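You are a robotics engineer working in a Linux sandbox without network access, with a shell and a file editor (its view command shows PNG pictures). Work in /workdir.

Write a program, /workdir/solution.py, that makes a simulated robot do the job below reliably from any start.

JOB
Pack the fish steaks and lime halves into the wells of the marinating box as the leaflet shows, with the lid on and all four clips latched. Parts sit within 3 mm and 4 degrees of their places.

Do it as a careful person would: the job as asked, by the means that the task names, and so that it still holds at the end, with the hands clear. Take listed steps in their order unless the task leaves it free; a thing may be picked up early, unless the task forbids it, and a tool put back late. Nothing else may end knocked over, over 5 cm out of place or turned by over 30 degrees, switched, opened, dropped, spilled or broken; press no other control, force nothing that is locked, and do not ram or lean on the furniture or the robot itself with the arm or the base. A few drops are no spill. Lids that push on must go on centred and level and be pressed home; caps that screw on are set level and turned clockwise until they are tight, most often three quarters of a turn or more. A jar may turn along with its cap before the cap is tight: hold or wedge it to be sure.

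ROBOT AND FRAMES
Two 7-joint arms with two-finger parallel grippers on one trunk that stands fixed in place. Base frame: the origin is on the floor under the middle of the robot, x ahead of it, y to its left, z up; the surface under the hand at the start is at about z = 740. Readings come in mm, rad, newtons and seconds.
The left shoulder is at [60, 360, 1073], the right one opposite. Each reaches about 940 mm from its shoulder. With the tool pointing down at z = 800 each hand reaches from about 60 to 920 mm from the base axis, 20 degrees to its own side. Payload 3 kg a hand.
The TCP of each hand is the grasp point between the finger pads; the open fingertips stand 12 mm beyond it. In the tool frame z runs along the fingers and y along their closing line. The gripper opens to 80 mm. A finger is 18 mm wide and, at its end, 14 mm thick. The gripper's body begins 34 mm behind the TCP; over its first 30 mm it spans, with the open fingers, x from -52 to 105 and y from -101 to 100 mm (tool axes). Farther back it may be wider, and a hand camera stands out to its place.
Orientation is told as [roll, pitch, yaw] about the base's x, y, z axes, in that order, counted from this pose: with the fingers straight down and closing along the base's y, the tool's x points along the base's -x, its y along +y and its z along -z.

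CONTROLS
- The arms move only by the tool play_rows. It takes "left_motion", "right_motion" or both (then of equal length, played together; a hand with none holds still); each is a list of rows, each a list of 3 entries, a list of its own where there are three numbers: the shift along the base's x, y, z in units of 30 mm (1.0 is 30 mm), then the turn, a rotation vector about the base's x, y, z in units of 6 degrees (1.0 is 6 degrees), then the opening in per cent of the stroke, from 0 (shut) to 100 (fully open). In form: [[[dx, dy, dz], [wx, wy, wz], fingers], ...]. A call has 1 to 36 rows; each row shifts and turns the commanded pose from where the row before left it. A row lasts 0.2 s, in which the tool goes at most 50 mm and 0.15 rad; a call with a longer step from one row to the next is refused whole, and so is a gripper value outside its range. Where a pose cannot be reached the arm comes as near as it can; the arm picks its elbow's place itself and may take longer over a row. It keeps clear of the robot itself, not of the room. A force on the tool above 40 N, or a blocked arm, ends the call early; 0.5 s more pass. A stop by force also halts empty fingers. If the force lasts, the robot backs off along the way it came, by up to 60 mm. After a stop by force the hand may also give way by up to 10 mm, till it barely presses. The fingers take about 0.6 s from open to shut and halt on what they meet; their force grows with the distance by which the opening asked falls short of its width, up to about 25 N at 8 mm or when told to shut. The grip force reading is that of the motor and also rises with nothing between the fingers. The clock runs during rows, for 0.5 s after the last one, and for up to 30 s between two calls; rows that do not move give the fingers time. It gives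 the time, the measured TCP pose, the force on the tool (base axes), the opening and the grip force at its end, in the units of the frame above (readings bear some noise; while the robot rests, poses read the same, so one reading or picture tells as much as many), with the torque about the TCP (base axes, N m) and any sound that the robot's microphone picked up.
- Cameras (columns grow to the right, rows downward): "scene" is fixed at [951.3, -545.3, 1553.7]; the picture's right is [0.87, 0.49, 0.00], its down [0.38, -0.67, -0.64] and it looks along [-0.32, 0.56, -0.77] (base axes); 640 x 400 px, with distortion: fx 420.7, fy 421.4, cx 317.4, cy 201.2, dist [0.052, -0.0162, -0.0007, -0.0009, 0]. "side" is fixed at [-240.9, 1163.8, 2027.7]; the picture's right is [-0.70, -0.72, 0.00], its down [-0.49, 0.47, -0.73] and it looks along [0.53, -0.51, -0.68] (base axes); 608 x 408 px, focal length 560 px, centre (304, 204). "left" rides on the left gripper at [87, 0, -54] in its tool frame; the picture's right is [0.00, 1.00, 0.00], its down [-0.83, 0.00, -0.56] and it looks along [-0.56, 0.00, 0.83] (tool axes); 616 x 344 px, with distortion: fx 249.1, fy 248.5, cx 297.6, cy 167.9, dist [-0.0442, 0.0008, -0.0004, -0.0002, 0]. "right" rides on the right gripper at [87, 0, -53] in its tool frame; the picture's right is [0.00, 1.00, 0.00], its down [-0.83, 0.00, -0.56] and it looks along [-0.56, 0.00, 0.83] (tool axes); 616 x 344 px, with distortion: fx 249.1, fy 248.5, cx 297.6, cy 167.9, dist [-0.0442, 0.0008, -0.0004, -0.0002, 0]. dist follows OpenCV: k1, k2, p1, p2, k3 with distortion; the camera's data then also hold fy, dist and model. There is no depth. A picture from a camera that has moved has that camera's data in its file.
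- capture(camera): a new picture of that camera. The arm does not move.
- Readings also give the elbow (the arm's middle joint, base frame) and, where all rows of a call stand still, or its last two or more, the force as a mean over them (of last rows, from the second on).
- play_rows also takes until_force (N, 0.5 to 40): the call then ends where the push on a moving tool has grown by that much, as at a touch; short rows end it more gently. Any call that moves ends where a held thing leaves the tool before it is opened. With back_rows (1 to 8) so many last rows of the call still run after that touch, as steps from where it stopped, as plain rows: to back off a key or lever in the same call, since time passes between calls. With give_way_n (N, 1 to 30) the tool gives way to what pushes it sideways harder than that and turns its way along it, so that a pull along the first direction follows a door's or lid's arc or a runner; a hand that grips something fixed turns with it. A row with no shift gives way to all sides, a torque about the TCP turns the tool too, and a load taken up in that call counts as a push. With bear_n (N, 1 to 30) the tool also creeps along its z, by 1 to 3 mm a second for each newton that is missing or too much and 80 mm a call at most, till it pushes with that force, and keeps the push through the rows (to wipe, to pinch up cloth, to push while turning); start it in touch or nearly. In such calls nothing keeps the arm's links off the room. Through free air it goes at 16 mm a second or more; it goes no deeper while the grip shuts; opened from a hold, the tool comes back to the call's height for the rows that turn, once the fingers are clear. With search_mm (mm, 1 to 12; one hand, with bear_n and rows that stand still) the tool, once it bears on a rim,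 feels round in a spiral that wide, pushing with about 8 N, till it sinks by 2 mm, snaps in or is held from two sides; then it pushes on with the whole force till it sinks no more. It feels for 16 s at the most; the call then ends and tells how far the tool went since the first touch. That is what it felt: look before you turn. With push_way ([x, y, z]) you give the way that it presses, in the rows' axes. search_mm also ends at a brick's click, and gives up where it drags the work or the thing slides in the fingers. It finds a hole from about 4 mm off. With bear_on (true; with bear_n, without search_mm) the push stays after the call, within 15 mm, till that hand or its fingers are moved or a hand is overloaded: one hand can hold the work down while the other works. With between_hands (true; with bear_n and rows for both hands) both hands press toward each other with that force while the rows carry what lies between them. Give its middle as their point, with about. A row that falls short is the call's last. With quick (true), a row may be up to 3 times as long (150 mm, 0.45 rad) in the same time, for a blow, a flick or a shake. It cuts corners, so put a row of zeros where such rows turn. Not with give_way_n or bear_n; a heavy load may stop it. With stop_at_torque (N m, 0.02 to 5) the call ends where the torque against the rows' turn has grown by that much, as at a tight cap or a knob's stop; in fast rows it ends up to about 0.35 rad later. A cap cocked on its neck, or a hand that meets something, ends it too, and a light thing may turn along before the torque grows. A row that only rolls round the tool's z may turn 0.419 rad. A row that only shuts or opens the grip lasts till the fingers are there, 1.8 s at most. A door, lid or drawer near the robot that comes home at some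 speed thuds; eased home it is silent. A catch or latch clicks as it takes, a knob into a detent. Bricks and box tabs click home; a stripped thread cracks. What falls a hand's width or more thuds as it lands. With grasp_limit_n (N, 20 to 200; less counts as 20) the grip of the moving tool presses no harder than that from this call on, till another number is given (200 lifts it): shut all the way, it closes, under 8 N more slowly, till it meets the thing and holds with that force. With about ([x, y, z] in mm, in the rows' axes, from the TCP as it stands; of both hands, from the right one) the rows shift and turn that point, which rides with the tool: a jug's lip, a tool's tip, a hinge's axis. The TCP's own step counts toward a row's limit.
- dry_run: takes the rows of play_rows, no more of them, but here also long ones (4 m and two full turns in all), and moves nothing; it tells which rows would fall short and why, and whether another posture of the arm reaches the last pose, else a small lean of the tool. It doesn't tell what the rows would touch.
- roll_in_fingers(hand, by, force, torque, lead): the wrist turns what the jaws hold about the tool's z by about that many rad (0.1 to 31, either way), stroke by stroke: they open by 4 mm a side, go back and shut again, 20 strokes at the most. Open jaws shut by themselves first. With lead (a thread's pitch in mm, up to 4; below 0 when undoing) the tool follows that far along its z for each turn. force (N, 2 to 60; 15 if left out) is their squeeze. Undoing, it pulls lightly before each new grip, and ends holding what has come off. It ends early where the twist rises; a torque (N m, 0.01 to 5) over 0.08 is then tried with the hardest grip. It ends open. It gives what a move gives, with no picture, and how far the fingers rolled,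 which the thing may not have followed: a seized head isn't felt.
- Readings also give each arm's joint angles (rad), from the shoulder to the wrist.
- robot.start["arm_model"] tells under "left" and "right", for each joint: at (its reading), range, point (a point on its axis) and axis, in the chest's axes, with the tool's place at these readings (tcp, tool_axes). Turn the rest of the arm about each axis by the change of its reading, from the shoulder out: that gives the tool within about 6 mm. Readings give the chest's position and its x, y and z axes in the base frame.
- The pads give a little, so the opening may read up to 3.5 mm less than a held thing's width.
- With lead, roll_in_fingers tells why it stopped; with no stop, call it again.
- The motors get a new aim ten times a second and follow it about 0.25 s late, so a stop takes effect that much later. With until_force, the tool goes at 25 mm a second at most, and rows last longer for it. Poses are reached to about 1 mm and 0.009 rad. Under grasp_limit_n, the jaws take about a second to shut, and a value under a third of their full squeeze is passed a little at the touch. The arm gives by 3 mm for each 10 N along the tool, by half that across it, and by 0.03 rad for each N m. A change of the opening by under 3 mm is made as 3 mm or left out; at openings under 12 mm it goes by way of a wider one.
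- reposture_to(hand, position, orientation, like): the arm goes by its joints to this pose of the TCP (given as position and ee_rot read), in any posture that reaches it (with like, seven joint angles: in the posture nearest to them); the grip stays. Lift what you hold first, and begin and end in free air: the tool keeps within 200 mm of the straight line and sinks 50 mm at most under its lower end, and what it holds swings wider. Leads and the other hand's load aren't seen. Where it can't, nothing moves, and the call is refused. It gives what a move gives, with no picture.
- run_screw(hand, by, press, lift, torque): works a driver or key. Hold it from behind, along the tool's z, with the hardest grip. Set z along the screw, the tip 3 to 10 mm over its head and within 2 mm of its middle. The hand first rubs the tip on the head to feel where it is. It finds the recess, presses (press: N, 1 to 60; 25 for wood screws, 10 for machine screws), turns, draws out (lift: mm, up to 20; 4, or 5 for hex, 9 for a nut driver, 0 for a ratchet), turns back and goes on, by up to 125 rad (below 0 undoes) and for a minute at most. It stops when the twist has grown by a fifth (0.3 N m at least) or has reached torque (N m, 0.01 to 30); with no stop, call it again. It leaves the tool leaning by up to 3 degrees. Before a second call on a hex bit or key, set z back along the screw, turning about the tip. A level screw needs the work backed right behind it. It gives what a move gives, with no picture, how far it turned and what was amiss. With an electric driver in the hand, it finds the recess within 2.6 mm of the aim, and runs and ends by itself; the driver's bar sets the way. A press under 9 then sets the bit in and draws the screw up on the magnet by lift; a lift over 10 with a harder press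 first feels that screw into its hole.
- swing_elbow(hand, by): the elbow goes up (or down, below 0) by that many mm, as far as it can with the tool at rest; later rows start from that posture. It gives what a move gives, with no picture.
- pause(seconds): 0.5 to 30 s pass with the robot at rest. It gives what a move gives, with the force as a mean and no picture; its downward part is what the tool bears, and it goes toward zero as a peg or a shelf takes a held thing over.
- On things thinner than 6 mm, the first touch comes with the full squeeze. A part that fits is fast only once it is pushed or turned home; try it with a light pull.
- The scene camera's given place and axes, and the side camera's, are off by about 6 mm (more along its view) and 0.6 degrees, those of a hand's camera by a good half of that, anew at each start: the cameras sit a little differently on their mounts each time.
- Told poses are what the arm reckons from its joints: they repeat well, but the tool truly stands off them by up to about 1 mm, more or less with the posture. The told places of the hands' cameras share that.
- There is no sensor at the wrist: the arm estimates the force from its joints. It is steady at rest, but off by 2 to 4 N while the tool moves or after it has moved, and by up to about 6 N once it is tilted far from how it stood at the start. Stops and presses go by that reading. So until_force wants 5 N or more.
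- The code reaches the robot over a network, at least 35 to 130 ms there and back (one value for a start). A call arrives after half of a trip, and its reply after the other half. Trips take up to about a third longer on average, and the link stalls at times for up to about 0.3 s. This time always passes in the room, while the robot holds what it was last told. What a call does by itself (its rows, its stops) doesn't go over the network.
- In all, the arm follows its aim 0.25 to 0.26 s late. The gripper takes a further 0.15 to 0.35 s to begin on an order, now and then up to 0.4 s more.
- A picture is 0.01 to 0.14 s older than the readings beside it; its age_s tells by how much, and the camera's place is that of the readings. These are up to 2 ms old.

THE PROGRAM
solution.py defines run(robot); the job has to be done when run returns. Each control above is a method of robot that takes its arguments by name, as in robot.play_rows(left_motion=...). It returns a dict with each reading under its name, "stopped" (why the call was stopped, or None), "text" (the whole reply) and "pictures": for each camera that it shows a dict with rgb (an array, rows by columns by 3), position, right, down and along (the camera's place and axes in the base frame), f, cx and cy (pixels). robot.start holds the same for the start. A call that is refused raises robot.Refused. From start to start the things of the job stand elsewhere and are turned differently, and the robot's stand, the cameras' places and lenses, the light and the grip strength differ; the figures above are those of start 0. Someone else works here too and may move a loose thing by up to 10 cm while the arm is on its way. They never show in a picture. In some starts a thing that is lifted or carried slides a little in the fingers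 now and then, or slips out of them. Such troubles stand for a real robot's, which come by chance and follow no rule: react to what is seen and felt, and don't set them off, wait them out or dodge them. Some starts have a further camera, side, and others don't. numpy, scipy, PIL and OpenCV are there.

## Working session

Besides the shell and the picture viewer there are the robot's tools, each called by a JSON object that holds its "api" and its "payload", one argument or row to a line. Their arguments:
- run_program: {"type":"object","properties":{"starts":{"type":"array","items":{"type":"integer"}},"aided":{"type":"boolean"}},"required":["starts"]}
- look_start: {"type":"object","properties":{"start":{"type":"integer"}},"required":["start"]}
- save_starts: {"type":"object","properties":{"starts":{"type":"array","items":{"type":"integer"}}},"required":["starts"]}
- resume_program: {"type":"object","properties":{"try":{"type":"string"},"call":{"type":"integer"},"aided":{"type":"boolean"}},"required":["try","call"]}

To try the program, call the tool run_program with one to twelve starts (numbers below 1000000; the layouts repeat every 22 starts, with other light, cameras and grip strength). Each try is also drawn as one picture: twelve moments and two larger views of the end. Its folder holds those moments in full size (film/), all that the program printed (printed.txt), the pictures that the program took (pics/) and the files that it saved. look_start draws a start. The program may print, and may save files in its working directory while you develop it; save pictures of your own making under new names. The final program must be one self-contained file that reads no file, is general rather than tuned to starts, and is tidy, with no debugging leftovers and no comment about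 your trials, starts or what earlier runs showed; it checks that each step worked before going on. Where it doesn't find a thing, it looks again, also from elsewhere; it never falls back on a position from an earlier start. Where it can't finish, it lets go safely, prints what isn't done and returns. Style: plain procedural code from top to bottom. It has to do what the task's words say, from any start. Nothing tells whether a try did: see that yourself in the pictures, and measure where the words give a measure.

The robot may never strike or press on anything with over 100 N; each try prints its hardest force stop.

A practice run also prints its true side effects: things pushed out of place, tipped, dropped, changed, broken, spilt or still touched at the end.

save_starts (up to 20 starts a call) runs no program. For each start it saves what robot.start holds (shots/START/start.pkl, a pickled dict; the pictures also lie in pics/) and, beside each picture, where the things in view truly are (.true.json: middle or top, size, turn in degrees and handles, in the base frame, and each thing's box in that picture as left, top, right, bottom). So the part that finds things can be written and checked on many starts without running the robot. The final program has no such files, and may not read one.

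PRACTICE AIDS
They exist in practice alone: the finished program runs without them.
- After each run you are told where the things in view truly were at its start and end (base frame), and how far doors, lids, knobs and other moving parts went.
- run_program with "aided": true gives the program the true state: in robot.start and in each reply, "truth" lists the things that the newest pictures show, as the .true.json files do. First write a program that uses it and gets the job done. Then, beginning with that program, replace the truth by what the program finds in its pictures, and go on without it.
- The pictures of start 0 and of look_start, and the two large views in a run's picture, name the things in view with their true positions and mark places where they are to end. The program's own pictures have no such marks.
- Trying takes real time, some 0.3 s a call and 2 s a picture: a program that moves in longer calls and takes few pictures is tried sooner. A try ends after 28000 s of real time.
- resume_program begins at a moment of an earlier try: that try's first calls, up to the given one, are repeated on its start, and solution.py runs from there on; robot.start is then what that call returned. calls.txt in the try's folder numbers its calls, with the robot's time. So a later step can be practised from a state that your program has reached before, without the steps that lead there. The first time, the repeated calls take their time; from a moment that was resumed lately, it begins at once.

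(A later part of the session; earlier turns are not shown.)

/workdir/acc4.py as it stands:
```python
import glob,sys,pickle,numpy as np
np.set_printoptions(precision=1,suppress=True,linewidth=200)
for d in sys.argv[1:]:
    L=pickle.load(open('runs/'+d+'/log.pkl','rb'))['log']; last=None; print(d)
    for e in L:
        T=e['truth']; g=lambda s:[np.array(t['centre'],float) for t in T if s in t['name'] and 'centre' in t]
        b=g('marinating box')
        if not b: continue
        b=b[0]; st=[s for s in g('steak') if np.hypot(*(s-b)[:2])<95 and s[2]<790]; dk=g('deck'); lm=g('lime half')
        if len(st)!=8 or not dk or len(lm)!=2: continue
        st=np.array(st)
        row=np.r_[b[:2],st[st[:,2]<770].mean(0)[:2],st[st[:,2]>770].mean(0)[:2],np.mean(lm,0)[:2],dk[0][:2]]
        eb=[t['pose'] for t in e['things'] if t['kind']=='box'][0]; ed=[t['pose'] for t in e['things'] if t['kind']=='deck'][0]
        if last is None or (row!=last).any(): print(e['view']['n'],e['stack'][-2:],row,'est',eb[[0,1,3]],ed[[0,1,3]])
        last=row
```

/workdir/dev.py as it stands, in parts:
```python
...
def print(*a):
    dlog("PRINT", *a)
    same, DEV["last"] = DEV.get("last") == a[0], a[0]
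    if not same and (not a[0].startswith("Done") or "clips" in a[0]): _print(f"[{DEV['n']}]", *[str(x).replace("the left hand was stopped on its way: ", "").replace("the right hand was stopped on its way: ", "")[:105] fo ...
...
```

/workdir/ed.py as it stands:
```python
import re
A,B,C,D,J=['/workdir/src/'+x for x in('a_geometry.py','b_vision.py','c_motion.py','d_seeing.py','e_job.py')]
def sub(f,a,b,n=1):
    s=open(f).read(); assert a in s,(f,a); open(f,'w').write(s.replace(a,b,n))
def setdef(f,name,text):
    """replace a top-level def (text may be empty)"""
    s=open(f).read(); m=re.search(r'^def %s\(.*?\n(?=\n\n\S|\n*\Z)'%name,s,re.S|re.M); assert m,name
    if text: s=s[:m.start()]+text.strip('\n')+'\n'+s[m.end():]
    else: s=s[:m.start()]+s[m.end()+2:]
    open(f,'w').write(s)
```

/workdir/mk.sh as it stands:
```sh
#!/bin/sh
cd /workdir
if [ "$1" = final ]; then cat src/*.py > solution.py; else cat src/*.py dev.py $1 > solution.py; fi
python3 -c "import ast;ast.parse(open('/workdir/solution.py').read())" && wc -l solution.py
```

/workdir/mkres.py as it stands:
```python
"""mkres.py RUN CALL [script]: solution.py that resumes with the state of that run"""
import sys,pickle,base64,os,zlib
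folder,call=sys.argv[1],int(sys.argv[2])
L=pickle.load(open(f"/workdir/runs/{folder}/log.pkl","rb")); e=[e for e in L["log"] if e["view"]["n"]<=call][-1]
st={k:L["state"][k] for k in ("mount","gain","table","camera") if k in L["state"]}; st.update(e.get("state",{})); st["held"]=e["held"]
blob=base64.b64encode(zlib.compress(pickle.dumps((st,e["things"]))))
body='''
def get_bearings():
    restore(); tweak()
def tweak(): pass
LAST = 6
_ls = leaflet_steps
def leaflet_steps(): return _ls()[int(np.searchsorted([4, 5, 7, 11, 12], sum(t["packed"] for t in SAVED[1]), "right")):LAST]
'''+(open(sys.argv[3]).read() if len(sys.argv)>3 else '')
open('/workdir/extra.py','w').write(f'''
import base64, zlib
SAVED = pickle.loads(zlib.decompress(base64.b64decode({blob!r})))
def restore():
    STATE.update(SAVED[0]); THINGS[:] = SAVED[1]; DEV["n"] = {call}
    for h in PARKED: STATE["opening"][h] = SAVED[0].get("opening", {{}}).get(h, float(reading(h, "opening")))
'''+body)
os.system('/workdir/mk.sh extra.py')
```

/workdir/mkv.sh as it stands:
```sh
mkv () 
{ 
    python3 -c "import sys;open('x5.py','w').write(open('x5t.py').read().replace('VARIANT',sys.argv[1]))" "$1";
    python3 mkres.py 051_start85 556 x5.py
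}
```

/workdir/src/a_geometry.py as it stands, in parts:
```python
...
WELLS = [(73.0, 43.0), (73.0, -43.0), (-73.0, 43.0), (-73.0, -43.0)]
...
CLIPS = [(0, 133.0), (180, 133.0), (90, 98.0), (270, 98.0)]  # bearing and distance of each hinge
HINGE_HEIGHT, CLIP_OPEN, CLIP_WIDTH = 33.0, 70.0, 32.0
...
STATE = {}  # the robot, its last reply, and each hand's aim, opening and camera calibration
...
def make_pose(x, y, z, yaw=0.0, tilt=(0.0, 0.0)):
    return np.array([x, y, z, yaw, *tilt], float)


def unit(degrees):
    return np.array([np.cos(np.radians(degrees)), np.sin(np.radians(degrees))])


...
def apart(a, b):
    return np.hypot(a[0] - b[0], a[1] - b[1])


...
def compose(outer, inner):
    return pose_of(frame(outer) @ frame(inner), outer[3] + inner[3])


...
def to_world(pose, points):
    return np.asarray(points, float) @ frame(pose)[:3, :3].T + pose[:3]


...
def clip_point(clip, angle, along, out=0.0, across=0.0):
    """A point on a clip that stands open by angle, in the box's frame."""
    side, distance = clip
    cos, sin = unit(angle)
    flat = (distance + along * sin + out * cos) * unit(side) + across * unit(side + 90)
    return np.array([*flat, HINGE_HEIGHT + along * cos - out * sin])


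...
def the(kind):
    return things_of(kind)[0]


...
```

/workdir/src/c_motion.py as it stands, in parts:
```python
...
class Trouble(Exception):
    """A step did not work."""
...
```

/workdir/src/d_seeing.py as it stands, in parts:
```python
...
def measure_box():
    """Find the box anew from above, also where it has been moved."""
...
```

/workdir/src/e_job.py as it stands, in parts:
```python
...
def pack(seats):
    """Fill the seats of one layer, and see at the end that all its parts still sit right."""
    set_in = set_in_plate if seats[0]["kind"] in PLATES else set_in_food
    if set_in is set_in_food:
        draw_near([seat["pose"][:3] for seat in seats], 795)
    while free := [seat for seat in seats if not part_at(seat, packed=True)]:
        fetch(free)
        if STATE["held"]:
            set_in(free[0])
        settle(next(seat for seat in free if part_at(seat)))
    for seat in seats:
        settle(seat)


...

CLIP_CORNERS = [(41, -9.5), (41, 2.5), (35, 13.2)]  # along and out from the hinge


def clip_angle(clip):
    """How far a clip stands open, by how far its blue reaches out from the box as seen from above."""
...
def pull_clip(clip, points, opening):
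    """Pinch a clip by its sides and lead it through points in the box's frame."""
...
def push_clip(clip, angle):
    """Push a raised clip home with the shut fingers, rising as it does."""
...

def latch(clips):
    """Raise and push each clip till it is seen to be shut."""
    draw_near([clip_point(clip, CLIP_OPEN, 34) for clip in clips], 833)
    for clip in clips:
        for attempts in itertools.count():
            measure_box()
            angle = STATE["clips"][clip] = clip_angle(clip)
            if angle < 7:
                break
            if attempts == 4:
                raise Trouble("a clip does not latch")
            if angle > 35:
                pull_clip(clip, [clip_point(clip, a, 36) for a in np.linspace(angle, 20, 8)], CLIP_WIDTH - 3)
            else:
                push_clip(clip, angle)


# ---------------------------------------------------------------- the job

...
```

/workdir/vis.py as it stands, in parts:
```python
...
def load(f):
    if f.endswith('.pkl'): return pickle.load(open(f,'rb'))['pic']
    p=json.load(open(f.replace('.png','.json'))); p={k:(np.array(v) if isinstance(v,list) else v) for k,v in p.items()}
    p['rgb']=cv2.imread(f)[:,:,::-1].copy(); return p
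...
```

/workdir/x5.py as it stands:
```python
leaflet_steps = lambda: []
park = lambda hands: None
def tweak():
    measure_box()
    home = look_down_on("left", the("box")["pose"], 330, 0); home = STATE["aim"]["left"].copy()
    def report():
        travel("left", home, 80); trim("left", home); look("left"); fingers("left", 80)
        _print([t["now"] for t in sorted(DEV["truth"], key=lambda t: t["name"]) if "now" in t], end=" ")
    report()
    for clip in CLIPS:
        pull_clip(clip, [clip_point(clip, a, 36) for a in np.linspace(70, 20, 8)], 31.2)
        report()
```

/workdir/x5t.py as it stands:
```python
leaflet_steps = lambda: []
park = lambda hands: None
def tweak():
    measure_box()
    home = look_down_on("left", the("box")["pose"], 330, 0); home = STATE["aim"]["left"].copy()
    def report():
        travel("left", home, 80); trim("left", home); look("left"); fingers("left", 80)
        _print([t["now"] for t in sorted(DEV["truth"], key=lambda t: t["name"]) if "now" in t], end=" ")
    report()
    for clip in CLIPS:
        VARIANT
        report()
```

{"api": "resume_program", "payload": {
  "try": "051_start85",
  "call": 556,
  "aided": true
}}

```text
start 85: the program ran to its end; ended at 1096 s after 52 calls; force stops 0; side effects: none; picture: runs/054_start85/film.png
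truly, at the start (base frame, mm): steel marinating box middle [703.0, 207.0, 773.0], turned -103.0 degrees; white upper deck middle [598.0, 551.0, 755.0], turned -95.0 degrees; clear box lid middle [864.0, 537.0, 756.0], turned -167.0 degrees; turmeric rubbed fish steak middle [518.0, -73.0, 751.0], turned -9.0 degrees; turmeric rubbed fish steak middle [491.0, -289.0, 751.0], turned 56.0 degrees; turmeric rubbed fish steak middle [573.0, -147.0, 751.0], turned -178.0 degrees; turmeric rubbed fish steak middle [657.0, -241.0, 751.0], turned 34.0 degrees; turmeric rubbed fish steak middle [623.0, -36.0, 750.0], turned 122.0 degrees; turmeric rubbed fish steak middle [895.0, -210.0, 749.0], turned 84.0 degrees; turmeric rubbed fish steak middle [813.0, -59.0, 751.0], turned -97.0 degrees; turmeric rubbed fish steak middle [818.0, -273.0, 751.0], turned -100.0 degrees; lime half middle [510.0, 208.0, 754.0], turned -83.0 degrees; lime half middle [519.0, 140.0, 754.0], turned -83.0 degrees; front box clip middle [584.0, 233.0, 781.0], turned to 70.0 degrees (shut 0.0, open 70.0); small steel dish middle [515.0, 174.0, 744.0], turned -83.0 degrees; steel fish board middle [660.0, -175.0, 741.0], turned -90.0 degrees
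truly, at the end (base frame, mm): steel marinating box middle [703.0, 206.0, 773.0], turned -102.0 degrees; white upper deck middle [702.0, 207.0, 787.0], turned -103.0 degrees; clear box lid middle [702.0, 206.0, 816.0], turned 78.0 degrees; turmeric rubbed fish steak middle [676.0, 286.0, 785.0], turned -102.0 degrees; turmeric rubbed fish steak middle [728.0, 126.0, 785.0], turned 78.0 degrees; turmeric rubbed fish steak middle [645.0, 145.0, 785.0], turned -102.0 degrees; turmeric rubbed fish steak middle [758.0, 268.0, 785.0], turned 78.0 degrees; lime half middle [648.0, 218.0, 786.0], turned 115.0 degrees; lime half middle [755.0, 195.0, 786.0], turned 56.0 degrees; back box clip middle [810.0, 183.0, 795.0], turned to 27.0 degrees (shut 0.0, open 70.0); front box clip middle [596.0, 230.0, 795.0], turned to 25.3 degrees (shut 0.0, open 70.0); left box clip middle [734.0, 348.0, 795.0], turned to 27.5 degrees (shut 0.0, open 70.0); right box clip middle [671.0, 65.0, 795.0], turned to 26.8 degrees (shut 0.0, open 70.0); small steel dish middle [515.0, 174.0, 744.0], turned -83.0 degrees; leaflet middle [1050.0, 50.0, 873.0], turned -93.0 degrees
truly, parts that move: front box clip turns from 0 (shut) to 70 (open) degrees: 70 at the start, 25.3 to 70 on the way, 25.3 at the end; right box clip turns from 0 (shut) to 70 (open) degrees: 70 at the start, 26.7 to 70 on the way, 26.8 at the end; back box clip turns from 0 (shut) to 70 (open) degrees: 70 at the start, 27 to 70 on the way, 27 at the end; left box clip turns from 0 (shut) to 70 (open) degrees: 70 at the start, 27.4 to 70 on the way, 27.5 at the end
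[70.0, 70.0, 70.0, 70.0] [70.0, 70.0, 27.4, 70.0] [70.0, 70.0, 27.5, 26.7] [70.0, 25.3, 27.5, 26.7] [27.0, 25.3, 27.5, 26.8]
```

```bash
cd /workdir && python3 sl.py 054; . ./mkv.sh; mkv 'pull_clip(clip, [clip_point(clip, a, 36) for a in np.linspace(70, 20, 8)], 31.2)'
```

```text
054 1 box [ 0.  -0.   0.3] res 0.34 slide [0.8 1.  0.3 0.5 0.5 0.8] mean [-0.1  0.6] [ 1.  -4.3  0.3] 32.0 17.6
054 2 box [-0.4  0.3  0.2] res 0.48 slide [0.4 0.3 0.4 0.2 0.3 0.1] mean [ 0.1 -0.2] [2.8 1.3 1.8] 32.0 17.3
054 3 box [ 0.1 -0.  -0.2] res 0.17 slide [1.  0.8 0.7 0.4 0.7 0.4] mean [-0.6  0.2] [ 1.9 -3.3  2.9] 32.0 17.6
054 4 box [-0.1 -0.4 -0.1] res 0.08 slide [0.2 0.2 0.4 0.3 0.1 0.1] mean [ 0.1 -0.1] [-1.1  0.8  5.3] 32.0 18.2
   total [1.4 1.6 0.5 0.4 0.8 1. ]
1681 solution.py
```

{"api": "resume_program", "payload": {
  "try": "051_start85",
  "call": 556,
  "aided": true
}}

```text
start 85: the program ran to its end; ended at 1100 s after 56 calls; force stops 0; side effects: none; picture: runs/055_start85/film.png
truly, at the start (base frame, mm): steel marinating box middle [703.0, 207.0, 773.0], turned -103.0 degrees; white upper deck middle [598.0, 551.0, 755.0], turned -95.0 degrees; clear box lid middle [864.0, 537.0, 756.0], turned -167.0 degrees; turmeric rubbed fish steak middle [518.0, -73.0, 751.0], turned -9.0 degrees; turmeric rubbed fish steak middle [491.0, -289.0, 751.0], turned 56.0 degrees; turmeric rubbed fish steak middle [573.0, -147.0, 751.0], turned -178.0 degrees; turmeric rubbed fish steak middle [657.0, -241.0, 751.0], turned 34.0 degrees; turmeric rubbed fish steak middle [623.0, -36.0, 750.0], turned 122.0 degrees; turmeric rubbed fish steak middle [895.0, -210.0, 749.0], turned 84.0 degrees; turmeric rubbed fish steak middle [813.0, -59.0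, 751.0], turned -97.0 degrees; turmeric rubbed fish steak middle [818.0, -273.0, 751.0], turned -100.0 degrees; lime half middle [510.0, 208.0, 754.0], turned -83.0 degrees; lime half middle [519.0, 140.0, 754.0], turned -83.0 degrees; front box clip middle [584.0, 233.0, 781.0], turned to 70.0 degrees (shut 0.0, open 70.0); small steel dish middle [515.0, 174.0, 744.0], turned -83.0 degrees; steel fish board middle [660.0, -175.0, 741.0], turned -90.0 degrees
truly, at the end (base frame, mm): steel marinating box middle [703.0, 206.0, 773.0], turned -102.0 degrees; white upper deck middle [703.0, 207.0, 787.0], turned -103.0 degrees; clear box lid middle [702.0, 207.0, 816.0], turned 78.0 degrees; turmeric rubbed fish steak middle [677.0, 287.0, 785.0], turned -102.0 degrees; turmeric rubbed fish steak middle [728.0, 126.0, 785.0], turned 77.0 degrees; turmeric rubbed fish steak middle [646.0, 145.0, 785.0], turned -102.0 degrees; turmeric rubbed fish steak middle [760.0, 268.0, 785.0], turned 78.0 degrees; lime half middle [648.0, 218.0, 786.0], turned 115.0 degrees; lime half middle [756.0, 195.0, 786.0], turned 56.0 degrees; back box clip middle [809.0, 183.0, 796.0], turned to 24.2 degrees (shut 0.0, open 70.0); front box clip middle [596.0, 230.0, 795.0], turned to 25.7 degrees (shut 0.0, open 70.0); left box clip middle [734.0, 348.0, 795.0], turned to 26.7 degrees (shut 0.0, open 70.0); right box clip middle [671.0, 65.0, 795.0], turned to 27.4 degrees (shut 0.0, open 70.0); small steel dish middle [515.0, 174.0, 744.0], turned -83.0 degrees; leaflet middle [1050.0, 50.0, 873.0], turned -93.0 degrees
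truly, parts that move: front box clip turns from 0 (shut) to 70 (open) degrees: 70 at the start, 25.7 to 70 on the way, 25.7 at the end; right box clip turns from 0 (shut) to 70 (open) degrees: 70 at the start, 27.3 to 70 on the way, 27.4 at the end; back box clip turns from 0 (shut) to 70 (open) degrees: 70 at the start, 24.2 to 70 on the way, 24.2 at the end; left box clip turns from 0 (shut) to 70 (open) degrees: 70 at the start, 26.4 to 70 on the way, 26.7 at the end
[70.0, 70.0, 70.0, 70.0] [70.0, 70.0, 26.6, 70.0] [70.0, 70.0, 26.6, 27.3] [70.0, 25.7, 26.7, 27.4] [24.2, 25.7, 26.7, 27.4]
```

```bash
cd /workdir && python3 sl.py 055
```

```text
055 1 box [0.1 0.7 0.3] res 0.28 slide [0.7 0.7 0.5 0.3 0.5 0.5] mean [-0.  -0.5] [-0.2  1.   1.9] 32.0 4.7
055 2 box [ 0.3 -0.6  0.1] res 0.08 slide [0.1 0.1 0.2 0.1 0.1 0.1] mean [-0.   0.1] [ 3.6 -0.1  1.1] 32.0 4.4
055 3 box [-0.6  0.4  0.2] res 0.10 slide [0.2 0.1 0.2 0.2 0.1 0.1] mean [ 0.1 -0. ] [ 0.6 -4.1 -1.2] 32.0 4.7
055 4 box [-0.1 -0.1 -0. ] res 0.09 slide [0.1 0.  0.1 0.1 0.1 0.1] mean [-0.1  0. ] [-1.3 -1.8  2. ] 32.0 4.4
   total [0.7 0.6 0.3 0.3 0.5 0.6]
```

```bash
cd /workdir && python3 - <<'EOF'
import glob,json,pickle,numpy as np
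exec(''.join(open(f).read() for f in sorted(glob.glob('src/*.py'))))
out=[]
for d in glob.glob('shots/*'):
    try: s=pickle.load(open(d+'/start.pkl','rb'))
    except: continue
    sh=np.array(s['chest position'])+s['arm_model']['left']['point'][0]@np.array(s['chest axes'])
    b=None
    for f in glob.glob(d+'/**/*.true.json',recursive=True):
        T=json.load(open(f)); T=T['things'] if isinstance(T,dict) else T
        for t in T:
            if 'marinating' in t['name']: b=make_pose(*t['centre'],t['yaw'])
    if b is None: continue
    ex=lambda b:(max(apart(to_world(b,clip_point(c,70,34)),sh) for c in CLIPS)-833,max(apart(to_world(b,(*w,0)),sh) for w in WELLS)-795)
    e=ex(b); c=min(CLIPS,key=lambda c:apart(to_world(b,(*unit(c[0]),0)),sh))
    dr=min(1.4*e[0]+10,44); b2=compose(b,make_pose(*dr*unit(c[0]),0))
    out.append((round(e[0]),d[6:],int(d[6:])%22,round(e[1]),round(dr),round(ex(b2)[0])))
print(len(out)); print(sorted(out)[-12:])
EOF
```

```text
22
[(-54, '10', 10, -93, -66, 12), (-42, '19', 19, -87, -49, 7), (-41, '6', 6, -62, -48, 5), (-37, '1', 1, -29, -41, -1), (-32, '3', 3, -58, -35, 0), (-29, '16', 16, -74, -31, 1), (-26, '4', 4, -38, -27, -1), (-16, '7', 7, -20, -12, -8), (-7, '21', 21, -57, 1, -7), (-4, '0', 0, -31, 4, -8), (21, '9', 9, -8, 39, -16), (33, '8', 8, -12, 44, -11)]
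```

```bash
cd /workdir && python3 acc2.py 47 >/dev/null; python3 - <<'EOF'
import pickle,numpy as np
np.set_printoptions(precision=2,suppress=True)
R=pickle.load(open('acc2.pkl','rb'))
for name,f in (('low',lambda k:k[3]==6),('lime',lambda k:k[0]=='lime'),('up',lambda k:k[0]=='steak' and k[3]==36)):
  for runs in (('047',),('048','049'),('051',)):
    S=[r for r in R if f(r['k']) and r['run'][:3] in runs]
    if not S: continue
    sg=np.array([np.sign([r['k'][1] or r['k'][2],r['k'][2]]) for r in S])
    g=lambda k:np.array([r[k] for r in S])*sg
    print(name,runs,len(S),'first',np.median(g('first'),0),'est',g('e').mean(0),'true',g('t').mean(0),'t-e',(g('t')-g('e')).mean(0),'+-',(g('t')-g('e')).std(0)/len(S)**.5)
EOF
```

```text
low ('047',) 16 first [0.25 0.1 ] est [ 0.3  -0.06] true [ 0.23 -0.22] t-e [-0.08 -0.16] +- [0.11 0.15]
low ('048', '049') 23 first [0.2 0. ] est [0.05 0.18] true [0.11 0.13] t-e [ 0.06 -0.06] +- [0.11 0.13]
low ('051',) 8 first [0.15 0.75] est [-0.1   0.74] true [0.11 0.55] t-e [ 0.21 -0.19] +- [0.18 0.12]
lime ('047',) 8 first [ 0.  -0.1] est [-0.02  0.2 ] true [-0.07  0.19] t-e [-0.05 -0.01] +- [0.28 0.11]
lime ('051',) 4 first [-0.35  0.1 ] est [-0.23  0.12] true [0.1  0.15] t-e [0.33 0.03] +- [0.31 0.32]
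up ('047',) 16 first [-0.3  -0.85] est [-0.18 -0.23] true [-0.3  -0.34] t-e [-0.12 -0.11] +- [0.17 0.13]
up ('048', '049') 8 first [-0.15 -0.4 ] est [0.06 0.01] true [-0.08  0.  ] t-e [-0.14 -0.01] +- [0.34 0.32]
up ('051',) 8 first [-0.4   0.15] est [-0.3  -0.16] true [-0.2 -0.3] t-e [ 0.1  -0.14] +- [0.2  0.35]
```

```bash
cd /workdir && python3 - <<'EOF'
exec(open('ed.py').read())
setdef(J,'draw_near','''
def draw_near():
    """Measure the box and, if one of its wells or clips is beyond reach, draw it nearer by an open clip."""
    def away(point):
        return apart(to_world(the("box")["pose"], point), STATE["shoulder"]["left"])

    measure_box()
    clip = min(CLIPS, key=lambda clip: away((*unit(clip[0]), 0)))
    tips = {clip: clip_point(clip, CLIP_OPEN, 34) for clip in CLIPS if STATE["clips"][clip] == CLIP_OPEN}
    excess = max([away((*well, 0)) - WELL_REACH for well in WELLS] + [away(tip) - CLIP_REACH for tip in tips.values()])
    if excess > 0 and clip in tips:
        pull_clip(clip, [tips[clip], tips[clip] + (*min(1.4 * excess + 10, 44) * unit(clip[0]), 0)], 0)
        measure_box()
''')
sub(J,'''        draw_near([seat["pose"][:3] for seat in seats], 795)''','''        draw_near()''')
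sub(J,'''CLIP_CORNERS = [(41, -9.5), (41, 2.5), (35, 13.2)]  # along and out from the hinge
''','''CLIP_CORNERS = [(41, -9.5), (41, 2.5), (35, 13.2)]  # along and out from the hinge
WELL_REACH, CLIP_REACH = 795, 833  # how far from its shoulder the left hand can work on each
''')
setdef(J,'latch','''
def latch(clips):
    """Raise and push each clip till it is seen to be shut. The pinch is light, so as not to shake the box."""
    draw_near()
    for clip in clips:
        for attempts in itertools.count():
            measure_box()
            angle = STATE["clips"][clip] = clip_angle(clip)
            if angle < 7:
                break
            if attempts == 5:
                raise Trouble("a clip does not latch")
            if angle > 33:
                arc = [clip_point(clip, a, 36) for a in np.linspace(angle, 20, 8)]
                pull_clip(clip, arc, CLIP_WIDTH - 0.9 - attempts)
            else:
                push_clip(clip, angle)
''')
EOF
python3 chk.py; awk 'length>120' src/*.py | wc -l; grep -n "Done: the lid" runs/047_start78/log.txt; python3 mkres.py 047_start78 $(grep "Done: the lid" runs/047_start78/log.txt | sed -E 's/\[([0-9]+)\].*/\1/')
```

```text
unused set()
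unused local fit {'unknown'}
0
659:[481] PRINT Done: the lid
1672 solution.py
```

{"api": "resume_program", "payload": {
  "try": "047_start78",
  "call": 481,
  "aided": true
}}

```text
start 78: the program ran to its end; ended at 1099 s after 98 calls; force stops 0; side effects: none; picture: runs/056_start78/film.png
truly, at the start (base frame, mm): steel marinating box middle [630.0, 326.0, 773.0], turned -91.0 degrees; white upper deck middle [560.0, 639.0, 755.0], turned -84.0 degrees; clear box lid middle [848.0, 748.0, 756.0], turned -3.0 degrees; turmeric rubbed fish steak middle [693.0, -39.0, 751.0], turned 86.0 degrees; turmeric rubbed fish steak middle [464.0, -97.0, 751.0], turned 121.0 degrees; turmeric rubbed fish steak middle [630.0, 69.0, 751.0], turned 162.0 degrees; turmeric rubbed fish steak middle [564.0, -141.0, 750.0], turned 82.0 degrees; turmeric rubbed fish steak middle [876.0, -17.0, 749.0], turned 34.0 degrees; turmeric rubbed fish steak middle [579.0, -50.0, 751.0], turned 149.0 degrees; turmeric rubbed fish steak middle [785.0, 261.0, 749.0], turned 56.0 degrees; turmeric rubbed fish steak middle [740.0, 53.0, 751.0], turned -20.0 degrees; lime half middle [480.0, 239.0, 754.0], turned -90.0 degrees; lime half middle [480.0, 171.0, 754.0], turned -90.0 degrees; front box clip middle [508.0, 328.0, 781.0], turned to 70.0 degrees (shut 0.0, open 70.0); left box clip middle [633.0, 483.0, 781.0], turned to 70.0 degrees (shut 0.0, open 70.0); small steel dish middle [480.0, 205.0, 744.0], turned -90.0 degrees
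truly, at the end (base frame, mm): steel marinating box middle [630.0, 326.0, 773.0], turned -91.0 degrees; white upper deck middle [629.0, 324.0, 787.0], turned -91.0 degrees; clear box lid middle [630.0, 325.0, 816.0], turned 89.0 degrees; turmeric rubbed fish steak middle [588.0, 398.0, 785.0], turned -91.0 degrees; turmeric rubbed fish steak middle [590.0, 399.0, 755.0], turned -90.0 degrees; turmeric rubbed fish steak middle [674.0, 396.0, 785.0], turned -91.0 degrees; turmeric rubbed fish steak middle [586.0, 254.0, 755.0], turned 89.0 degrees; turmeric rubbed fish steak middle [670.0, 251.0, 785.0], turned 89.0 degrees; turmeric rubbed fish steak middle [675.0, 397.0, 755.0], turned -92.0 degrees; turmeric rubbed fish steak middle [585.0, 253.0, 785.0], turned 89.0 degrees; turmeric rubbed fish steak middle [672.0, 251.0, 755.0], turned -92.0 degrees; lime half middle [574.0, 325.0, 786.0], turned -121.0 degrees; lime half middle [685.0, 324.0, 786.0], turned -1.0 degrees; left box clip middle [633.0, 459.0, 798.0], turned to 0.0 degrees (shut 0.0, open 70.0); front box clip middle [532.0, 328.0, 798.0], turned to 0.0 degrees (shut 0.0, open 70.0)
truly, parts that move: front box clip turns from 0 (shut) to 70 (open) degrees: 70 at the start, -0 to 70 on the way, 0 at the end; left box clip turns from 0 (shut) to 70 (open) degrees: 70 at the start, 0 to 70 on the way, 0 at the end; back box clip turns from 0 (shut) to 70 (open) degrees: 70 at the start, 0 to 70 on the way, 0 at the end; right box clip turns from 0 (shut) to 70 (open) degrees: 70 at the start, 0 to 70 on the way, 0 at the end
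[577] Done: the clips
```

```bash
cd /workdir && grep -h "pull_clip latch\|CLIP\|click" runs/056_start78/log.txt | sed -E 's/ +/ /g' | cut -c1-140; python3 acc4.py 056_start78
```

```text
[487] CLIP 0 70.0 true {}
[492] pull_clip latch l 15 [633.3, 469.8, 808.9] [ -0.4 0.1 -91.3] F [-2.6, -1.4, -1.7] op 32.1 1.7 t 931.4 
[498] CLIP 0 30.0 true {}
[503] push_clip latch l 14 [634.4, 480.8, 811.2] [ -0.1 0. -91.1] F [1.7, -2.4, 0.0] op 0.0 16.2 t 952.5 heard: click 
[509] CLIP 0 4.0 true {}
[513] CLIP 180 70.0 true {}
[518] pull_clip latch l 15 [627.1, 179.4, 810.4] [ 0.3 -0.1 -91.5] F [-0.4, -0.9, 0.6] op 32.0 2.1 t 981.4 
[524] CLIP 180 16.0 true {}
[529] push_clip latch l 11 [626.3, 167.1, 810.3] [ -0.5 0.1 -91.5] F [0.9, -1.0, -0.6] op 0.0 15.6 t 1002.1 heard: click 
[535] CLIP 180 0.0 true {}
[539] CLIP 90 70.0 true {}
[544] pull_clip latch l 15 [520.1, 327.7, 810.3] [-0.1 0. -1.2] F [0.5, 0.4, -2.2] op 32.0 1.8 t 1031.1 
[550] CLIP 90 22.0 true {}
[555] push_clip latch l 12 [506.7, 327.8, 811.0] [-0.1 0.1 -1.2] F [0.4, -1.4, -1.0] op 0.0 13.1 t 1052.4 heard: click 
[561] CLIP 90 2.0 true {}
[565] CLIP 270 70.0 true {}
[571] pull_clip latch l 15 [740.4, 321.0, 810.9] [-0.4 0. -0.9] F [1.9, -1.3, -0.6] op 30.9 0.0 t 1082.9 heard: click 
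[577] CLIP 270 1.0 true {}
056_start78
483 ['measure_box', 'look_down_on'] [630.  326.  630.8 325.5 629.2 324.8 629.5 324.5 629.  325. ] est [629.7 324.9  88.8] [628.9 324.2  88.6]
548 ['measure_box', 'look_down_on'] [630.  326.  630.8 325.5 629.2 324.5 629.5 324.5 629.  325. ] est [630.  323.9  88.7] [629.2 323.3  88.5]
575 ['measure_box', 'look_down_on'] [630.  326.  630.8 325.2 629.2 324.5 629.5 324.5 629.  324. ] est [630.2 324.3  88.8] [629.4 323.6  88.6]
```

```bash
cd /workdir && ./mk.sh final && cp solution.py solution_v057.py && rm -rf src_bak57 && cp -r src src_bak57
```

```text
1557 solution.py
```

{"api": "run_program", "payload": {
  "starts": [96,97,86,87,88,89]
}}

```text
start 96: the program ran to its end; ended at 1159 s after 593 calls; force stops 0; side effects: none; picture: runs/057_start96/film.png
truly, at the start (base frame, mm): steel marinating box middle [758.0, 126.0, 773.0], turned -108.0 degrees; white upper deck middle [568.0, 438.0, 755.0], turned 86.0 degrees; clear box lid middle [781.0, 432.0, 756.0], turned -92.0 degrees; turmeric rubbed fish steak middle [510.0, -152.0, 751.0], turned 78.0 degrees; turmeric rubbed fish steak middle [539.0, -366.0, 750.0], turned 79.0 degrees; turmeric rubbed fish steak middle [654.0, -169.0, 751.0], turned 111.0 degrees; turmeric rubbed fish steak middle [634.0, -301.0, 751.0], turned 97.0 degrees; turmeric rubbed fish steak middle [775.0, -164.0, 751.0], turned 8.0 degrees; turmeric rubbed fish steak middle [769.0, -286.0, 751.0], turned -162.0 degrees; turmeric rubbed fish steak middle [911.0, -165.0, 749.0], turned 114.0 degrees; turmeric rubbed fish steak middle [779.0, -379.0, 749.0], turned -10.0 degrees; lime half middle [508.0, 147.0, 754.0], turned -83.0 degrees; lime half middle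 [517.0, 79.0, 754.0], turned -83.0 degrees; front box clip middle [642.0, 163.0, 781.0], turned to 70.0 degrees (shut 0.0, open 70.0); steel fish board middle [655.0, -226.0, 741.0], turned -88.0 degrees; left box clip middle [805.0, 276.0, 781.0], turned to 70.0 degrees (shut 0.0, open 70.0)
truly, at the end (base frame, mm): steel marinating box middle [718.0, 138.0, 773.0], turned -108.0 degrees; white upper deck middle [717.0, 140.0, 787.0], turned 73.0 degrees; clear box lid middle [718.0, 139.0, 816.0], turned -107.0 degrees; turmeric rubbed fish steak middle [699.0, 222.0, 755.0], turned -108.0 degrees; turmeric rubbed fish steak middle [655.0, 81.0, 755.0], turned 73.0 degrees; turmeric rubbed fish steak middle [782.0, 195.0, 755.0], turned -108.0 degrees; turmeric rubbed fish steak middle [738.0, 56.0, 755.0], turned 72.0 degrees; turmeric rubbed fish steak middle [699.0, 222.0, 785.0], turned -107.0 degrees; turmeric rubbed fish steak middle [780.0, 195.0, 785.0], turned 73.0 degrees; turmeric rubbed fish steak middle [737.0, 57.0, 785.0], turned 72.0 degrees; turmeric rubbed fish steak middle [655.0, 82.0, 785.0], turned 73.0 degrees; lime half middle [665.0, 156.0, 786.0], turned -174.0 degrees; lime half middle [771.0, 122.0, 786.0], turned 35.0 degrees
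truly, parts that move: front box clip turns from 0 (shut) to 70 (open) degrees: 70 at the start, 0 to 70 on the way, 0 at the end; left box clip turns from 0 (shut) to 70 (open) degrees: 70 at the start, 0 to 70 on the way, 0 at the end; right box clip turns from 0 (shut) to 70 (open) degrees: 70 at the start, 0 to 70 on the way, 0 at the end; back box clip turns from 0 (shut) to 70 (open) degrees: 70 at the start, -0 to 70 on the way, -0 at the end
Done: the lower steaks
Done: the deck
Done: the lime halves
Done: the upper steaks
Done: the lid
Done: the clips
Done: the hands

start 97: the program ran to its end; ended at 974 s after 404 calls; force stops 0; side effects: none; picture: runs/057_start97/film.png
truly, at the start (base frame, mm): steel marinating box middle [742.0, 191.0, 773.0], turned -168.0 degrees; white upper deck middle [604.0, 485.0, 755.0], turned -173.0 degrees; clear box lid middle [859.0, 515.0, 756.0], turned -95.0 degrees; turmeric rubbed fish steak middle [711.0, -2.0, 749.0], turned 128.0 degrees; turmeric rubbed fish steak middle [517.0, -189.0, 751.0], turned -70.0 degrees; turmeric rubbed fish steak middle [686.0, -311.0, 750.0], turned -154.0 degrees; turmeric rubbed fish steak middle [607.0, -82.0, 751.0], turned -151.0 degrees; turmeric rubbed fish steak middle [783.0, -184.0, 751.0], turned 61.0 degrees; turmeric rubbed fish steak middle [578.0, -304.0, 750.0], turned -22.0 degrees; turmeric rubbed fish steak middle [888.0, -167.0, 749.0], turned 166.0 degrees; turmeric rubbed fish steak middle [791.0, -298.0, 751.0], turned 163.0 degrees; lime half middle [528.0, 137.0, 754.0], turned -100.0 degrees; lime half middle [516.0, 70.0, 754.0], turned -100.0 degrees; right box clip middle [588.0, 159.0, 781.0], turned to 70.0 degrees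 (shut 0.0, open 70.0); small steel dish middle [522.0, 104.0, 744.0], turned -100.0 degrees; steel fish board middle [660.0, -175.0, 741.0], turned -90.0 degrees
truly, at the end (base frame, mm): steel marinating box middle [706.0, 183.0, 773.0], turned -169.0 degrees; white upper deck middle [705.0, 183.0, 787.0], turned -169.0 degrees; clear box lid middle [859.0, 515.0, 756.0], turned -95.0 degrees; turmeric rubbed fish steak middle [711.0, -2.0, 749.0], turned 128.0 degrees; turmeric rubbed fish steak middle [786.0, 155.0, 755.0], turned 13.0 degrees; turmeric rubbed fish steak middle [686.0, -311.0, 750.0], turned -154.0 degrees; turmeric rubbed fish steak middle [768.0, 240.0, 755.0], turned 12.0 degrees; turmeric rubbed fish steak middle [642.0, 127.0, 755.0], turned 12.0 degrees; turmeric rubbed fish steak middle [625.0, 212.0, 755.0], turned 11.0 degrees; turmeric rubbed fish steak middle [888.0, -167.0, 749.0], turned 166.0 degrees; turmeric rubbed fish steak middle [791.0, -298.0, 751.0], turned 163.0 degrees; lime half middle [528.0, 137.0, 754.0], turned -100.0 degrees; lime half middle [694.0, 237.0, 786.0], turned -59.0 degrees
truly, parts that move: right box clip turns from 0 (shut) to 70 (open) degrees: 70 at the start, 70 to 70 on the way, 70 at the end; back box clip turns from 0 (shut) to 70 (open) degrees: 70 at the start, 70 to 70 on the way, 70 at the end; front box clip turns from 0 (shut) to 70 (open) degrees: 70 at the start, 70 to 70 on the way, 70 at the end; left box clip turns from 0 (shut) to 70 (open) degrees: 70 at the start, 70 to 70 on the way, 70 at the end
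Trouble with the lower steaks: the right hand was stopped on its way: stopped in row 7 (right hand): the held thing left the tool; the commanded pose is now the measured one
Done: the lower steaks
Done: the deck
Trouble with the lime halves: the lime lies out of reach
Trouble with the lime halves: the lime lies out of reach
Trouble with the lime halves: the lime lies out of reach
Trouble with the lime halves: the lime lies out of reach
Trouble with the lime halves: the lime lies out of reach
Trouble with the lime halves: the lime lies out of reach
Trouble with the lime halves: the lime lies out of reach
Trouble with the lime halves: the lime lies out of reach
Trouble with the lime halves: the lime lies out of reach
Trouble with the lime halves: the lime lies out of reach
Giving up: too many troubles with the lime halves. Not done: the lime halves, the upper steaks, the lid, the clips
Done: the hands

start 86: the program ran to its end; ended at 1013 s after 562 calls; force stops 0; side effects: none; picture: runs/057_start86/film.png
truly, at the start (base frame, mm): steel marinating box middle [645.0, 291.0, 773.0], turned -82.0 degrees; white upper deck middle [534.0, 592.0, 755.0], turned -98.0 degrees; clear box lid middle [886.0, 618.0, 756.0], turned -59.0 degrees; turmeric rubbed fish steak middle [442.0, -10.0, 751.0], turned 169.0 degrees; turmeric rubbed fish steak middle [529.0, -127.0, 751.0], turned 39.0 degrees; turmeric rubbed fish steak middle [570.0, -18.0, 751.0], turned -92.0 degrees; turmeric rubbed fish steak middle [820.0, 166.0, 749.0], turned -94.0 degrees; turmeric rubbed fish steak middle [653.0, 17.0, 751.0], turned -82.0 degrees; turmeric rubbed fish steak middle [625.0, -154.0, 751.0], turned -111.0 degrees; turmeric rubbed fish steak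 middle [731.0, 62.0, 750.0], turned 81.0 degrees; turmeric rubbed fish steak middle [749.0, -90.0, 751.0], turned -116.0 degrees; lime half middle [460.0, 206.0, 754.0], turned -88.0 degrees; lime half middle [462.0, 138.0, 754.0], turned -88.0 degrees; left box clip middle [622.0, 446.0, 781.0], turned to 70.0 degrees (shut 0.0, open 70.0); front box clip middle [524.0, 273.0, 781.0], turned to 70.0 degrees (shut 0.0, open 70.0); steel fish board middle [610.0, -75.0, 741.0], turned -90.0 degrees
truly, at the end (base frame, mm): steel marinating box middle [645.0, 291.0, 773.0], turned -81.0 degrees; white upper deck middle [644.0, 291.0, 787.0], turned -81.0 degrees; clear box lid middle [644.0, 291.0, 816.0], turned -81.0 degrees; turmeric rubbed fish steak middle [591.0, 355.0, 755.0], turned -81.0 degrees; turmeric rubbed fish steak middle [613.0, 211.0, 755.0], turned 99.0 degrees; turmeric rubbed fish steak middle [676.0, 370.0, 755.0], turned 99.0 degrees; turmeric rubbed fish steak middle [699.0, 226.0, 785.0], turned -80.0 degrees; turmeric rubbed fish steak middle [699.0, 226.0, 755.0], turned -80.0 degrees; turmeric rubbed fish steak middle [590.0, 356.0, 785.0], turned 99.0 degrees; turmeric rubbed fish steak middle [613.0, 212.0, 785.0], turned 102.0 degrees; turmeric rubbed fish steak middle [675.0, 369.0, 785.0], turned 99.0 degrees; lime half middle [590.0, 283.0, 786.0], turned 117.0 degrees; lime half middle [699.0, 299.0, 786.0], turned 27.0 degrees; left box clip middle [623.0, 423.0, 798.0], turned to 0.0 degrees (shut 0.0, open 70.0)
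truly, parts that move: left box clip turns from 0 (shut) to 70 (open) degrees: 70 at the start, 0 to 70 on the way, 0 at the end; front box clip turns from 0 (shut) to 70 (open) degrees: 70 at the start, 0 to 70 on the way, 0 at the end; right box clip turns from 0 (shut) to 70 (open) degrees: 70 at the start, 0 to 70 on the way, 0 at the end; back box clip turns from 0 (shut) to 70 (open) degrees: 70 at the start, 0.1 to 70 on the way, 0.1 at the end
Done: the lower steaks
Trouble with the deck: the left hand was stopped on its way: stopped in row 5 (left hand): the held thing left the tool; the commanded pose is now the measured one
Done: the deck
Done: the lime halves
Trouble with the upper steaks: the left hand was stopped on its way: stopped in row 7 (left hand): the held thing left the tool; the commanded pose is now the measured one
Done: the upper steaks
Done: the lid
Done: the clips
Done: the hands

start 87: the program ran to its end; ended at 1305 s after 672 calls; force stops 0; side effects: none; picture: runs/057_start87/film.png
truly, at the start (base frame, mm): steel marinating box middle [720.0, 315.0, 773.0], turned 179.0 degrees; white upper deck middle [655.0, 605.0, 755.0], turned -77.0 degrees; clear box lid middle [903.0, 637.0, 756.0], turned -87.0 degrees; turmeric rubbed fish steak middle [620.0, -239.0, 749.0], turned 160.0 degrees; turmeric rubbed fish steak middle [814.0, 38.0, 751.0], turned 81.0 degrees; turmeric rubbed fish steak middle [719.0, -181.0, 749.0], turned -2.0 degrees; turmeric rubbed fish steak middle [620.0, -80.0, 751.0], turned -98.0 degrees; turmeric rubbed fish steak middle [696.0, 68.0, 751.0], turned 18.0 degrees; turmeric rubbed fish steak middle [700.0, -81.0, 751.0], turned -95.0 degrees; turmeric rubbed fish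 steak middle [490.0, 35.0, 751.0], turned -157.0 degrees; turmeric rubbed fish steak middle [810.0, -133.0, 751.0], turned -71.0 degrees; lime half middle [510.0, 224.0, 754.0], turned -85.0 degrees; lime half middle [517.0, 156.0, 754.0], turned -85.0 degrees; right box clip middle [563.0, 319.0, 781.0], turned to 70.0 degrees (shut 0.0, open 70.0); front box clip middle [723.0, 437.0, 781.0], turned to 70.0 degrees (shut 0.0, open 70.0); steel fish board middle [660.0, -25.0, 741.0], turned -90.0 degrees
truly, at the end (base frame, mm): steel marinating box middle [720.0, 316.0, 773.0], turned 179.0 degrees; white upper deck middle [720.0, 315.0, 787.0], turned -1.0 degrees; clear box lid middle [721.0, 315.0, 816.0], turned -1.0 degrees; turmeric rubbed fish steak middle [646.0, 274.0, 785.0], turned -1.0 degrees; turmeric rubbed fish steak middle [792.0, 271.0, 785.0], turned 179.0 degrees; turmeric rubbed fish steak middle [648.0, 360.0, 755.0], turned 179.0 degrees; turmeric rubbed fish steak middle [793.0, 272.0, 755.0], turned 179.0 degrees; turmeric rubbed fish steak middle [646.0, 273.0, 755.0], turned 179.0 degrees; turmeric rubbed fish steak middle [793.0, 358.0, 755.0], turned -2.0 degrees; turmeric rubbed fish steak middle [647.0, 360.0, 785.0], turned 179.0 degrees; lime half middle [721.0, 370.0, 786.0], turned 125.0 degrees; lime half middle [718.0, 261.0, 786.0], turned -144.0 degrees; front box clip middle [722.0, 414.0, 798.0], turned to 0.0 degrees (shut 0.0, open 70.0); right box clip middle [587.0, 318.0, 798.0], turned to 0.0 degrees (shut 0.0, open 70.0)
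truly, parts that move: right box clip turns from 0 (shut) to 70 (open) degrees: 70 at the start, 0 to 70 on the way, 0 at the end; front box clip turns from 0 (shut) to 70 (open) degrees: 70 at the start, 0 to 70 on the way, 0 at the end; left box clip turns from 0 (shut) to 70 (open) degrees: 70 at the start, 0 to 70 on the way, 0 at the end; back box clip turns from 0 (shut) to 70 (open) degrees: 70 at the start, 0.1 to 70 on the way, 0.1 at the end
Done: the lower steaks
Done: the deck
Done: the lime halves
Done: the upper steaks
Done: the lid
Trouble with the clips: the left hand was stopped on its way: stopped in row 7 (left hand): the force on the tool changed by as much as was asked; the commanded pose now lies on the row's line, as far along as the tool got
Done: the clips
Done: the hands

start 88: the program ran to its end; ended at 1435 s after 731 calls; force stops 0; side effects: none; picture: runs/057_start88/film.png
truly, at the start (base frame, mm): steel marinating box middle [741.0, 189.0, 773.0], turned -118.0 degrees; white upper deck middle [608.0, 525.0, 755.0], turned -104.0 degrees; clear box lid middle [931.0, 546.0, 756.0], turned 180.0 degrees; turmeric rubbed fish steak middle [551.0, -108.0, 751.0], turned -30.0 degrees; turmeric rubbed fish steak middle [604.0, -221.0, 751.0], turned -84.0 degrees; turmeric rubbed fish steak middle [663.0, -97.0, 751.0], turned -82.0 degrees; turmeric rubbed fish steak middle [690.0, -285.0, 750.0], turned -174.0 degrees; turmeric rubbed fish steak middle [742.0, -83.0, 751.0], turned -71.0 degrees; turmeric rubbed fish steak middle [681.0, -203.0, 751.0], turned -71.0 degrees; turmeric rubbed fish steak middle [839.0, -38.0, 751.0], turned 168.0 degrees; turmeric rubbed fish steak middle [872.0, -201.0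, 751.0], turned 161.0 degrees; lime half middle [521.0, 128.0, 754.0], turned -92.0 degrees; lime half middle [519.0, 60.0, 754.0], turned -92.0 degrees; front box clip middle [633.0, 245.0, 781.0], turned to 70.0 degrees (shut 0.0, open 70.0); right box clip middle [669.0, 50.0, 781.0], turned to 70.0 degrees (shut 0.0, open 70.0); small steel dish middle [520.0, 94.0, 744.0], turned -92.0 degrees
truly, at the end (base frame, mm): steel marinating box middle [741.0, 189.0, 773.0], turned -118.0 degrees; white upper deck middle [742.0, 189.0, 787.0], turned -118.0 degrees; clear box lid middle [741.0, 190.0, 816.0], turned -118.0 degrees; turmeric rubbed fish steak middle [737.0, 273.0, 755.0], turned 62.0 degrees; turmeric rubbed fish steak middle [669.0, 144.0, 755.0], turned -117.0 degrees; turmeric rubbed fish steak middle [814.0, 235.0, 755.0], turned 62.0 degrees; turmeric rubbed fish steak middle [814.0, 234.0, 785.0], turned 62.0 degrees; turmeric rubbed fish steak middle [737.0, 274.0, 785.0], turned 63.0 degrees; turmeric rubbed fish steak middle [746.0, 105.0, 755.0], turned -118.0 degrees; turmeric rubbed fish steak middle [669.0, 145.0, 785.0], turned -118.0 degrees; turmeric rubbed fish steak middle [746.0, 106.0, 785.0], turned 62.0 degrees; lime half middle [693.0, 215.0, 786.0], turned -59.0 degrees; lime half middle [790.0, 164.0, 786.0], turned -45.0 degrees
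truly, parts that move: front box clip turns from 0 (shut) to 70 (open) degrees: 70 at the start, 0 to 70 on the way, 0 at the end; right box clip turns from 0 (shut) to 70 (open) degrees: 70 at the start, -0 to 70 on the way, 0 at the end; left box clip turns from 0 (shut) to 70 (open) degrees: 70 at the start, 0 to 70 on the way, 0 at the end; back box clip turns from 0 (shut) to 70 (open) degrees: 70 at the start, 0.1 to 70 on the way, 0.1 at the end
Trouble with the lower steaks: the left hand was stopped on its way: stopped in row 7 (left hand): the held thing left the tool; the commanded pose is now the measured one
Done: the lower steaks
Trouble with the deck: the left hand was stopped on its way: stopped in row 5 (left hand): the held thing left the tool; the commanded pose is now the measured one
Done: the deck
Done: the lime halves
Trouble with the upper steaks: the right hand was stopped on its way: stopped in row 5 (right hand): the held thing left the tool; the commanded pose is now the measured one
Trouble with the upper steaks: the left hand was stopped on its way: stopped in row 8 (left hand): the held thing left the tool; the commanded pose is now the measured one
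Done: the upper steaks
Done: the lid
Done: the clips
Done: the hands

start 89: the program ran to its end; ended at 1050 s after 562 calls; force stops 0; side effects: none; picture: runs/057_start89/film.png
truly, at the start (base frame, mm): steel marinating box middle [742.0, 275.0, 773.0], turned 47.0 degrees; white upper deck middle [585.0, 622.0, 755.0], turned -93.0 degrees; clear box lid middle [832.0, 701.0, 756.0], turned -113.0 degrees; turmeric rubbed fish steak middle [517.0, 17.0, 751.0], turned 1.0 degrees; turmeric rubbed fish steak middle [499.0, -89.0, 751.0], turned -127.0 degrees; turmeric rubbed fish steak middle [622.0, 45.0, 751.0], turned -90.0 degrees; turmeric rubbed fish steak middle [629.0, -85.0, 751.0], turned -96.0 degrees; turmeric rubbed fish steak middle [704.0, 30.0, 751.0], turned -79.0 degrees; turmeric rubbed fish steak middle [709.0, -82.0, 751.0], turned -92.0 degrees; turmeric rubbed fish steak middle [832.0, 40.0, 751.0], turned -10.0 degrees; turmeric rubbed fish steak middle [818.0, -96.0, 751.0], turned 111.0 degrees; lime half middle [523.0, 250.0, 754.0], turned -97.0 degrees; lime half middle [514.0, 183.0, 754.0], turned -97.0 degrees; small steel dish middle [519.0, 217.0, 744.0], turned -97.0 degrees; back box clip middle [653.0, 359.0, 781.0], turned to 70.0 degrees (shut 0.0, open 70.0); steel fish board middle [667.0, -28.0, 741.0], turned -88.0 degrees
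truly, at the end (base frame, mm): steel marinating box middle [742.0, 275.0, 773.0], turned 47.0 degrees; white upper deck middle [742.0, 275.0, 787.0], turned -133.0 degrees; clear box lid middle [741.0, 275.0, 816.0], turned -134.0 degrees; turmeric rubbed fish steak middle [760.0, 358.0, 755.0], turned -133.0 degrees; turmeric rubbed fish steak middle [823.0, 298.0, 755.0], turned 45.0 degrees; turmeric rubbed fish steak middle [660.0, 252.0, 755.0], turned -133.0 degrees; turmeric rubbed fish steak middle [723.0, 193.0, 755.0], turned -133.0 degrees; turmeric rubbed fish steak middle [823.0, 299.0, 785.0], turned 47.0 degrees; turmeric rubbed fish steak middle [760.0, 358.0, 785.0], turned 46.0 degrees; turmeric rubbed fish steak middle [661.0, 251.0, 785.0], turned -133.0 degrees; turmeric rubbed fish steak middle [723.0, 194.0, 785.0], turned 47.0 degrees; lime half middle [702.0, 314.0, 786.0], turned -96.0 degrees; lime half middle [782.0, 237.0, 786.0], turned -110.0 degrees; back box clip middle [670.0, 343.0, 798.0], turned to 0.0 degrees (shut 0.0, open 70.0)
truly, parts that move: back box clip turns from 0 (shut) to 70 (open) degrees: 70 at the start, 0 to 70 on the way, 0 at the end; left box clip turns from 0 (shut) to 70 (open) degrees: 70 at the start, 0 to 70 on the way, 0 at the end; right box clip turns from 0 (shut) to 70 (open) degrees: 70 at the start, 0 to 70 on the way, 0 at the end; front box clip turns from 0 (shut) to 70 (open) degrees: 70 at the start, 0.1 to 70 on the way, 0.1 at the end
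Done: the lower steaks
Done: the deck
Done: the lime halves
Done: the upper steaks
Done: the lid
Done: the clips
Done: the hands
```

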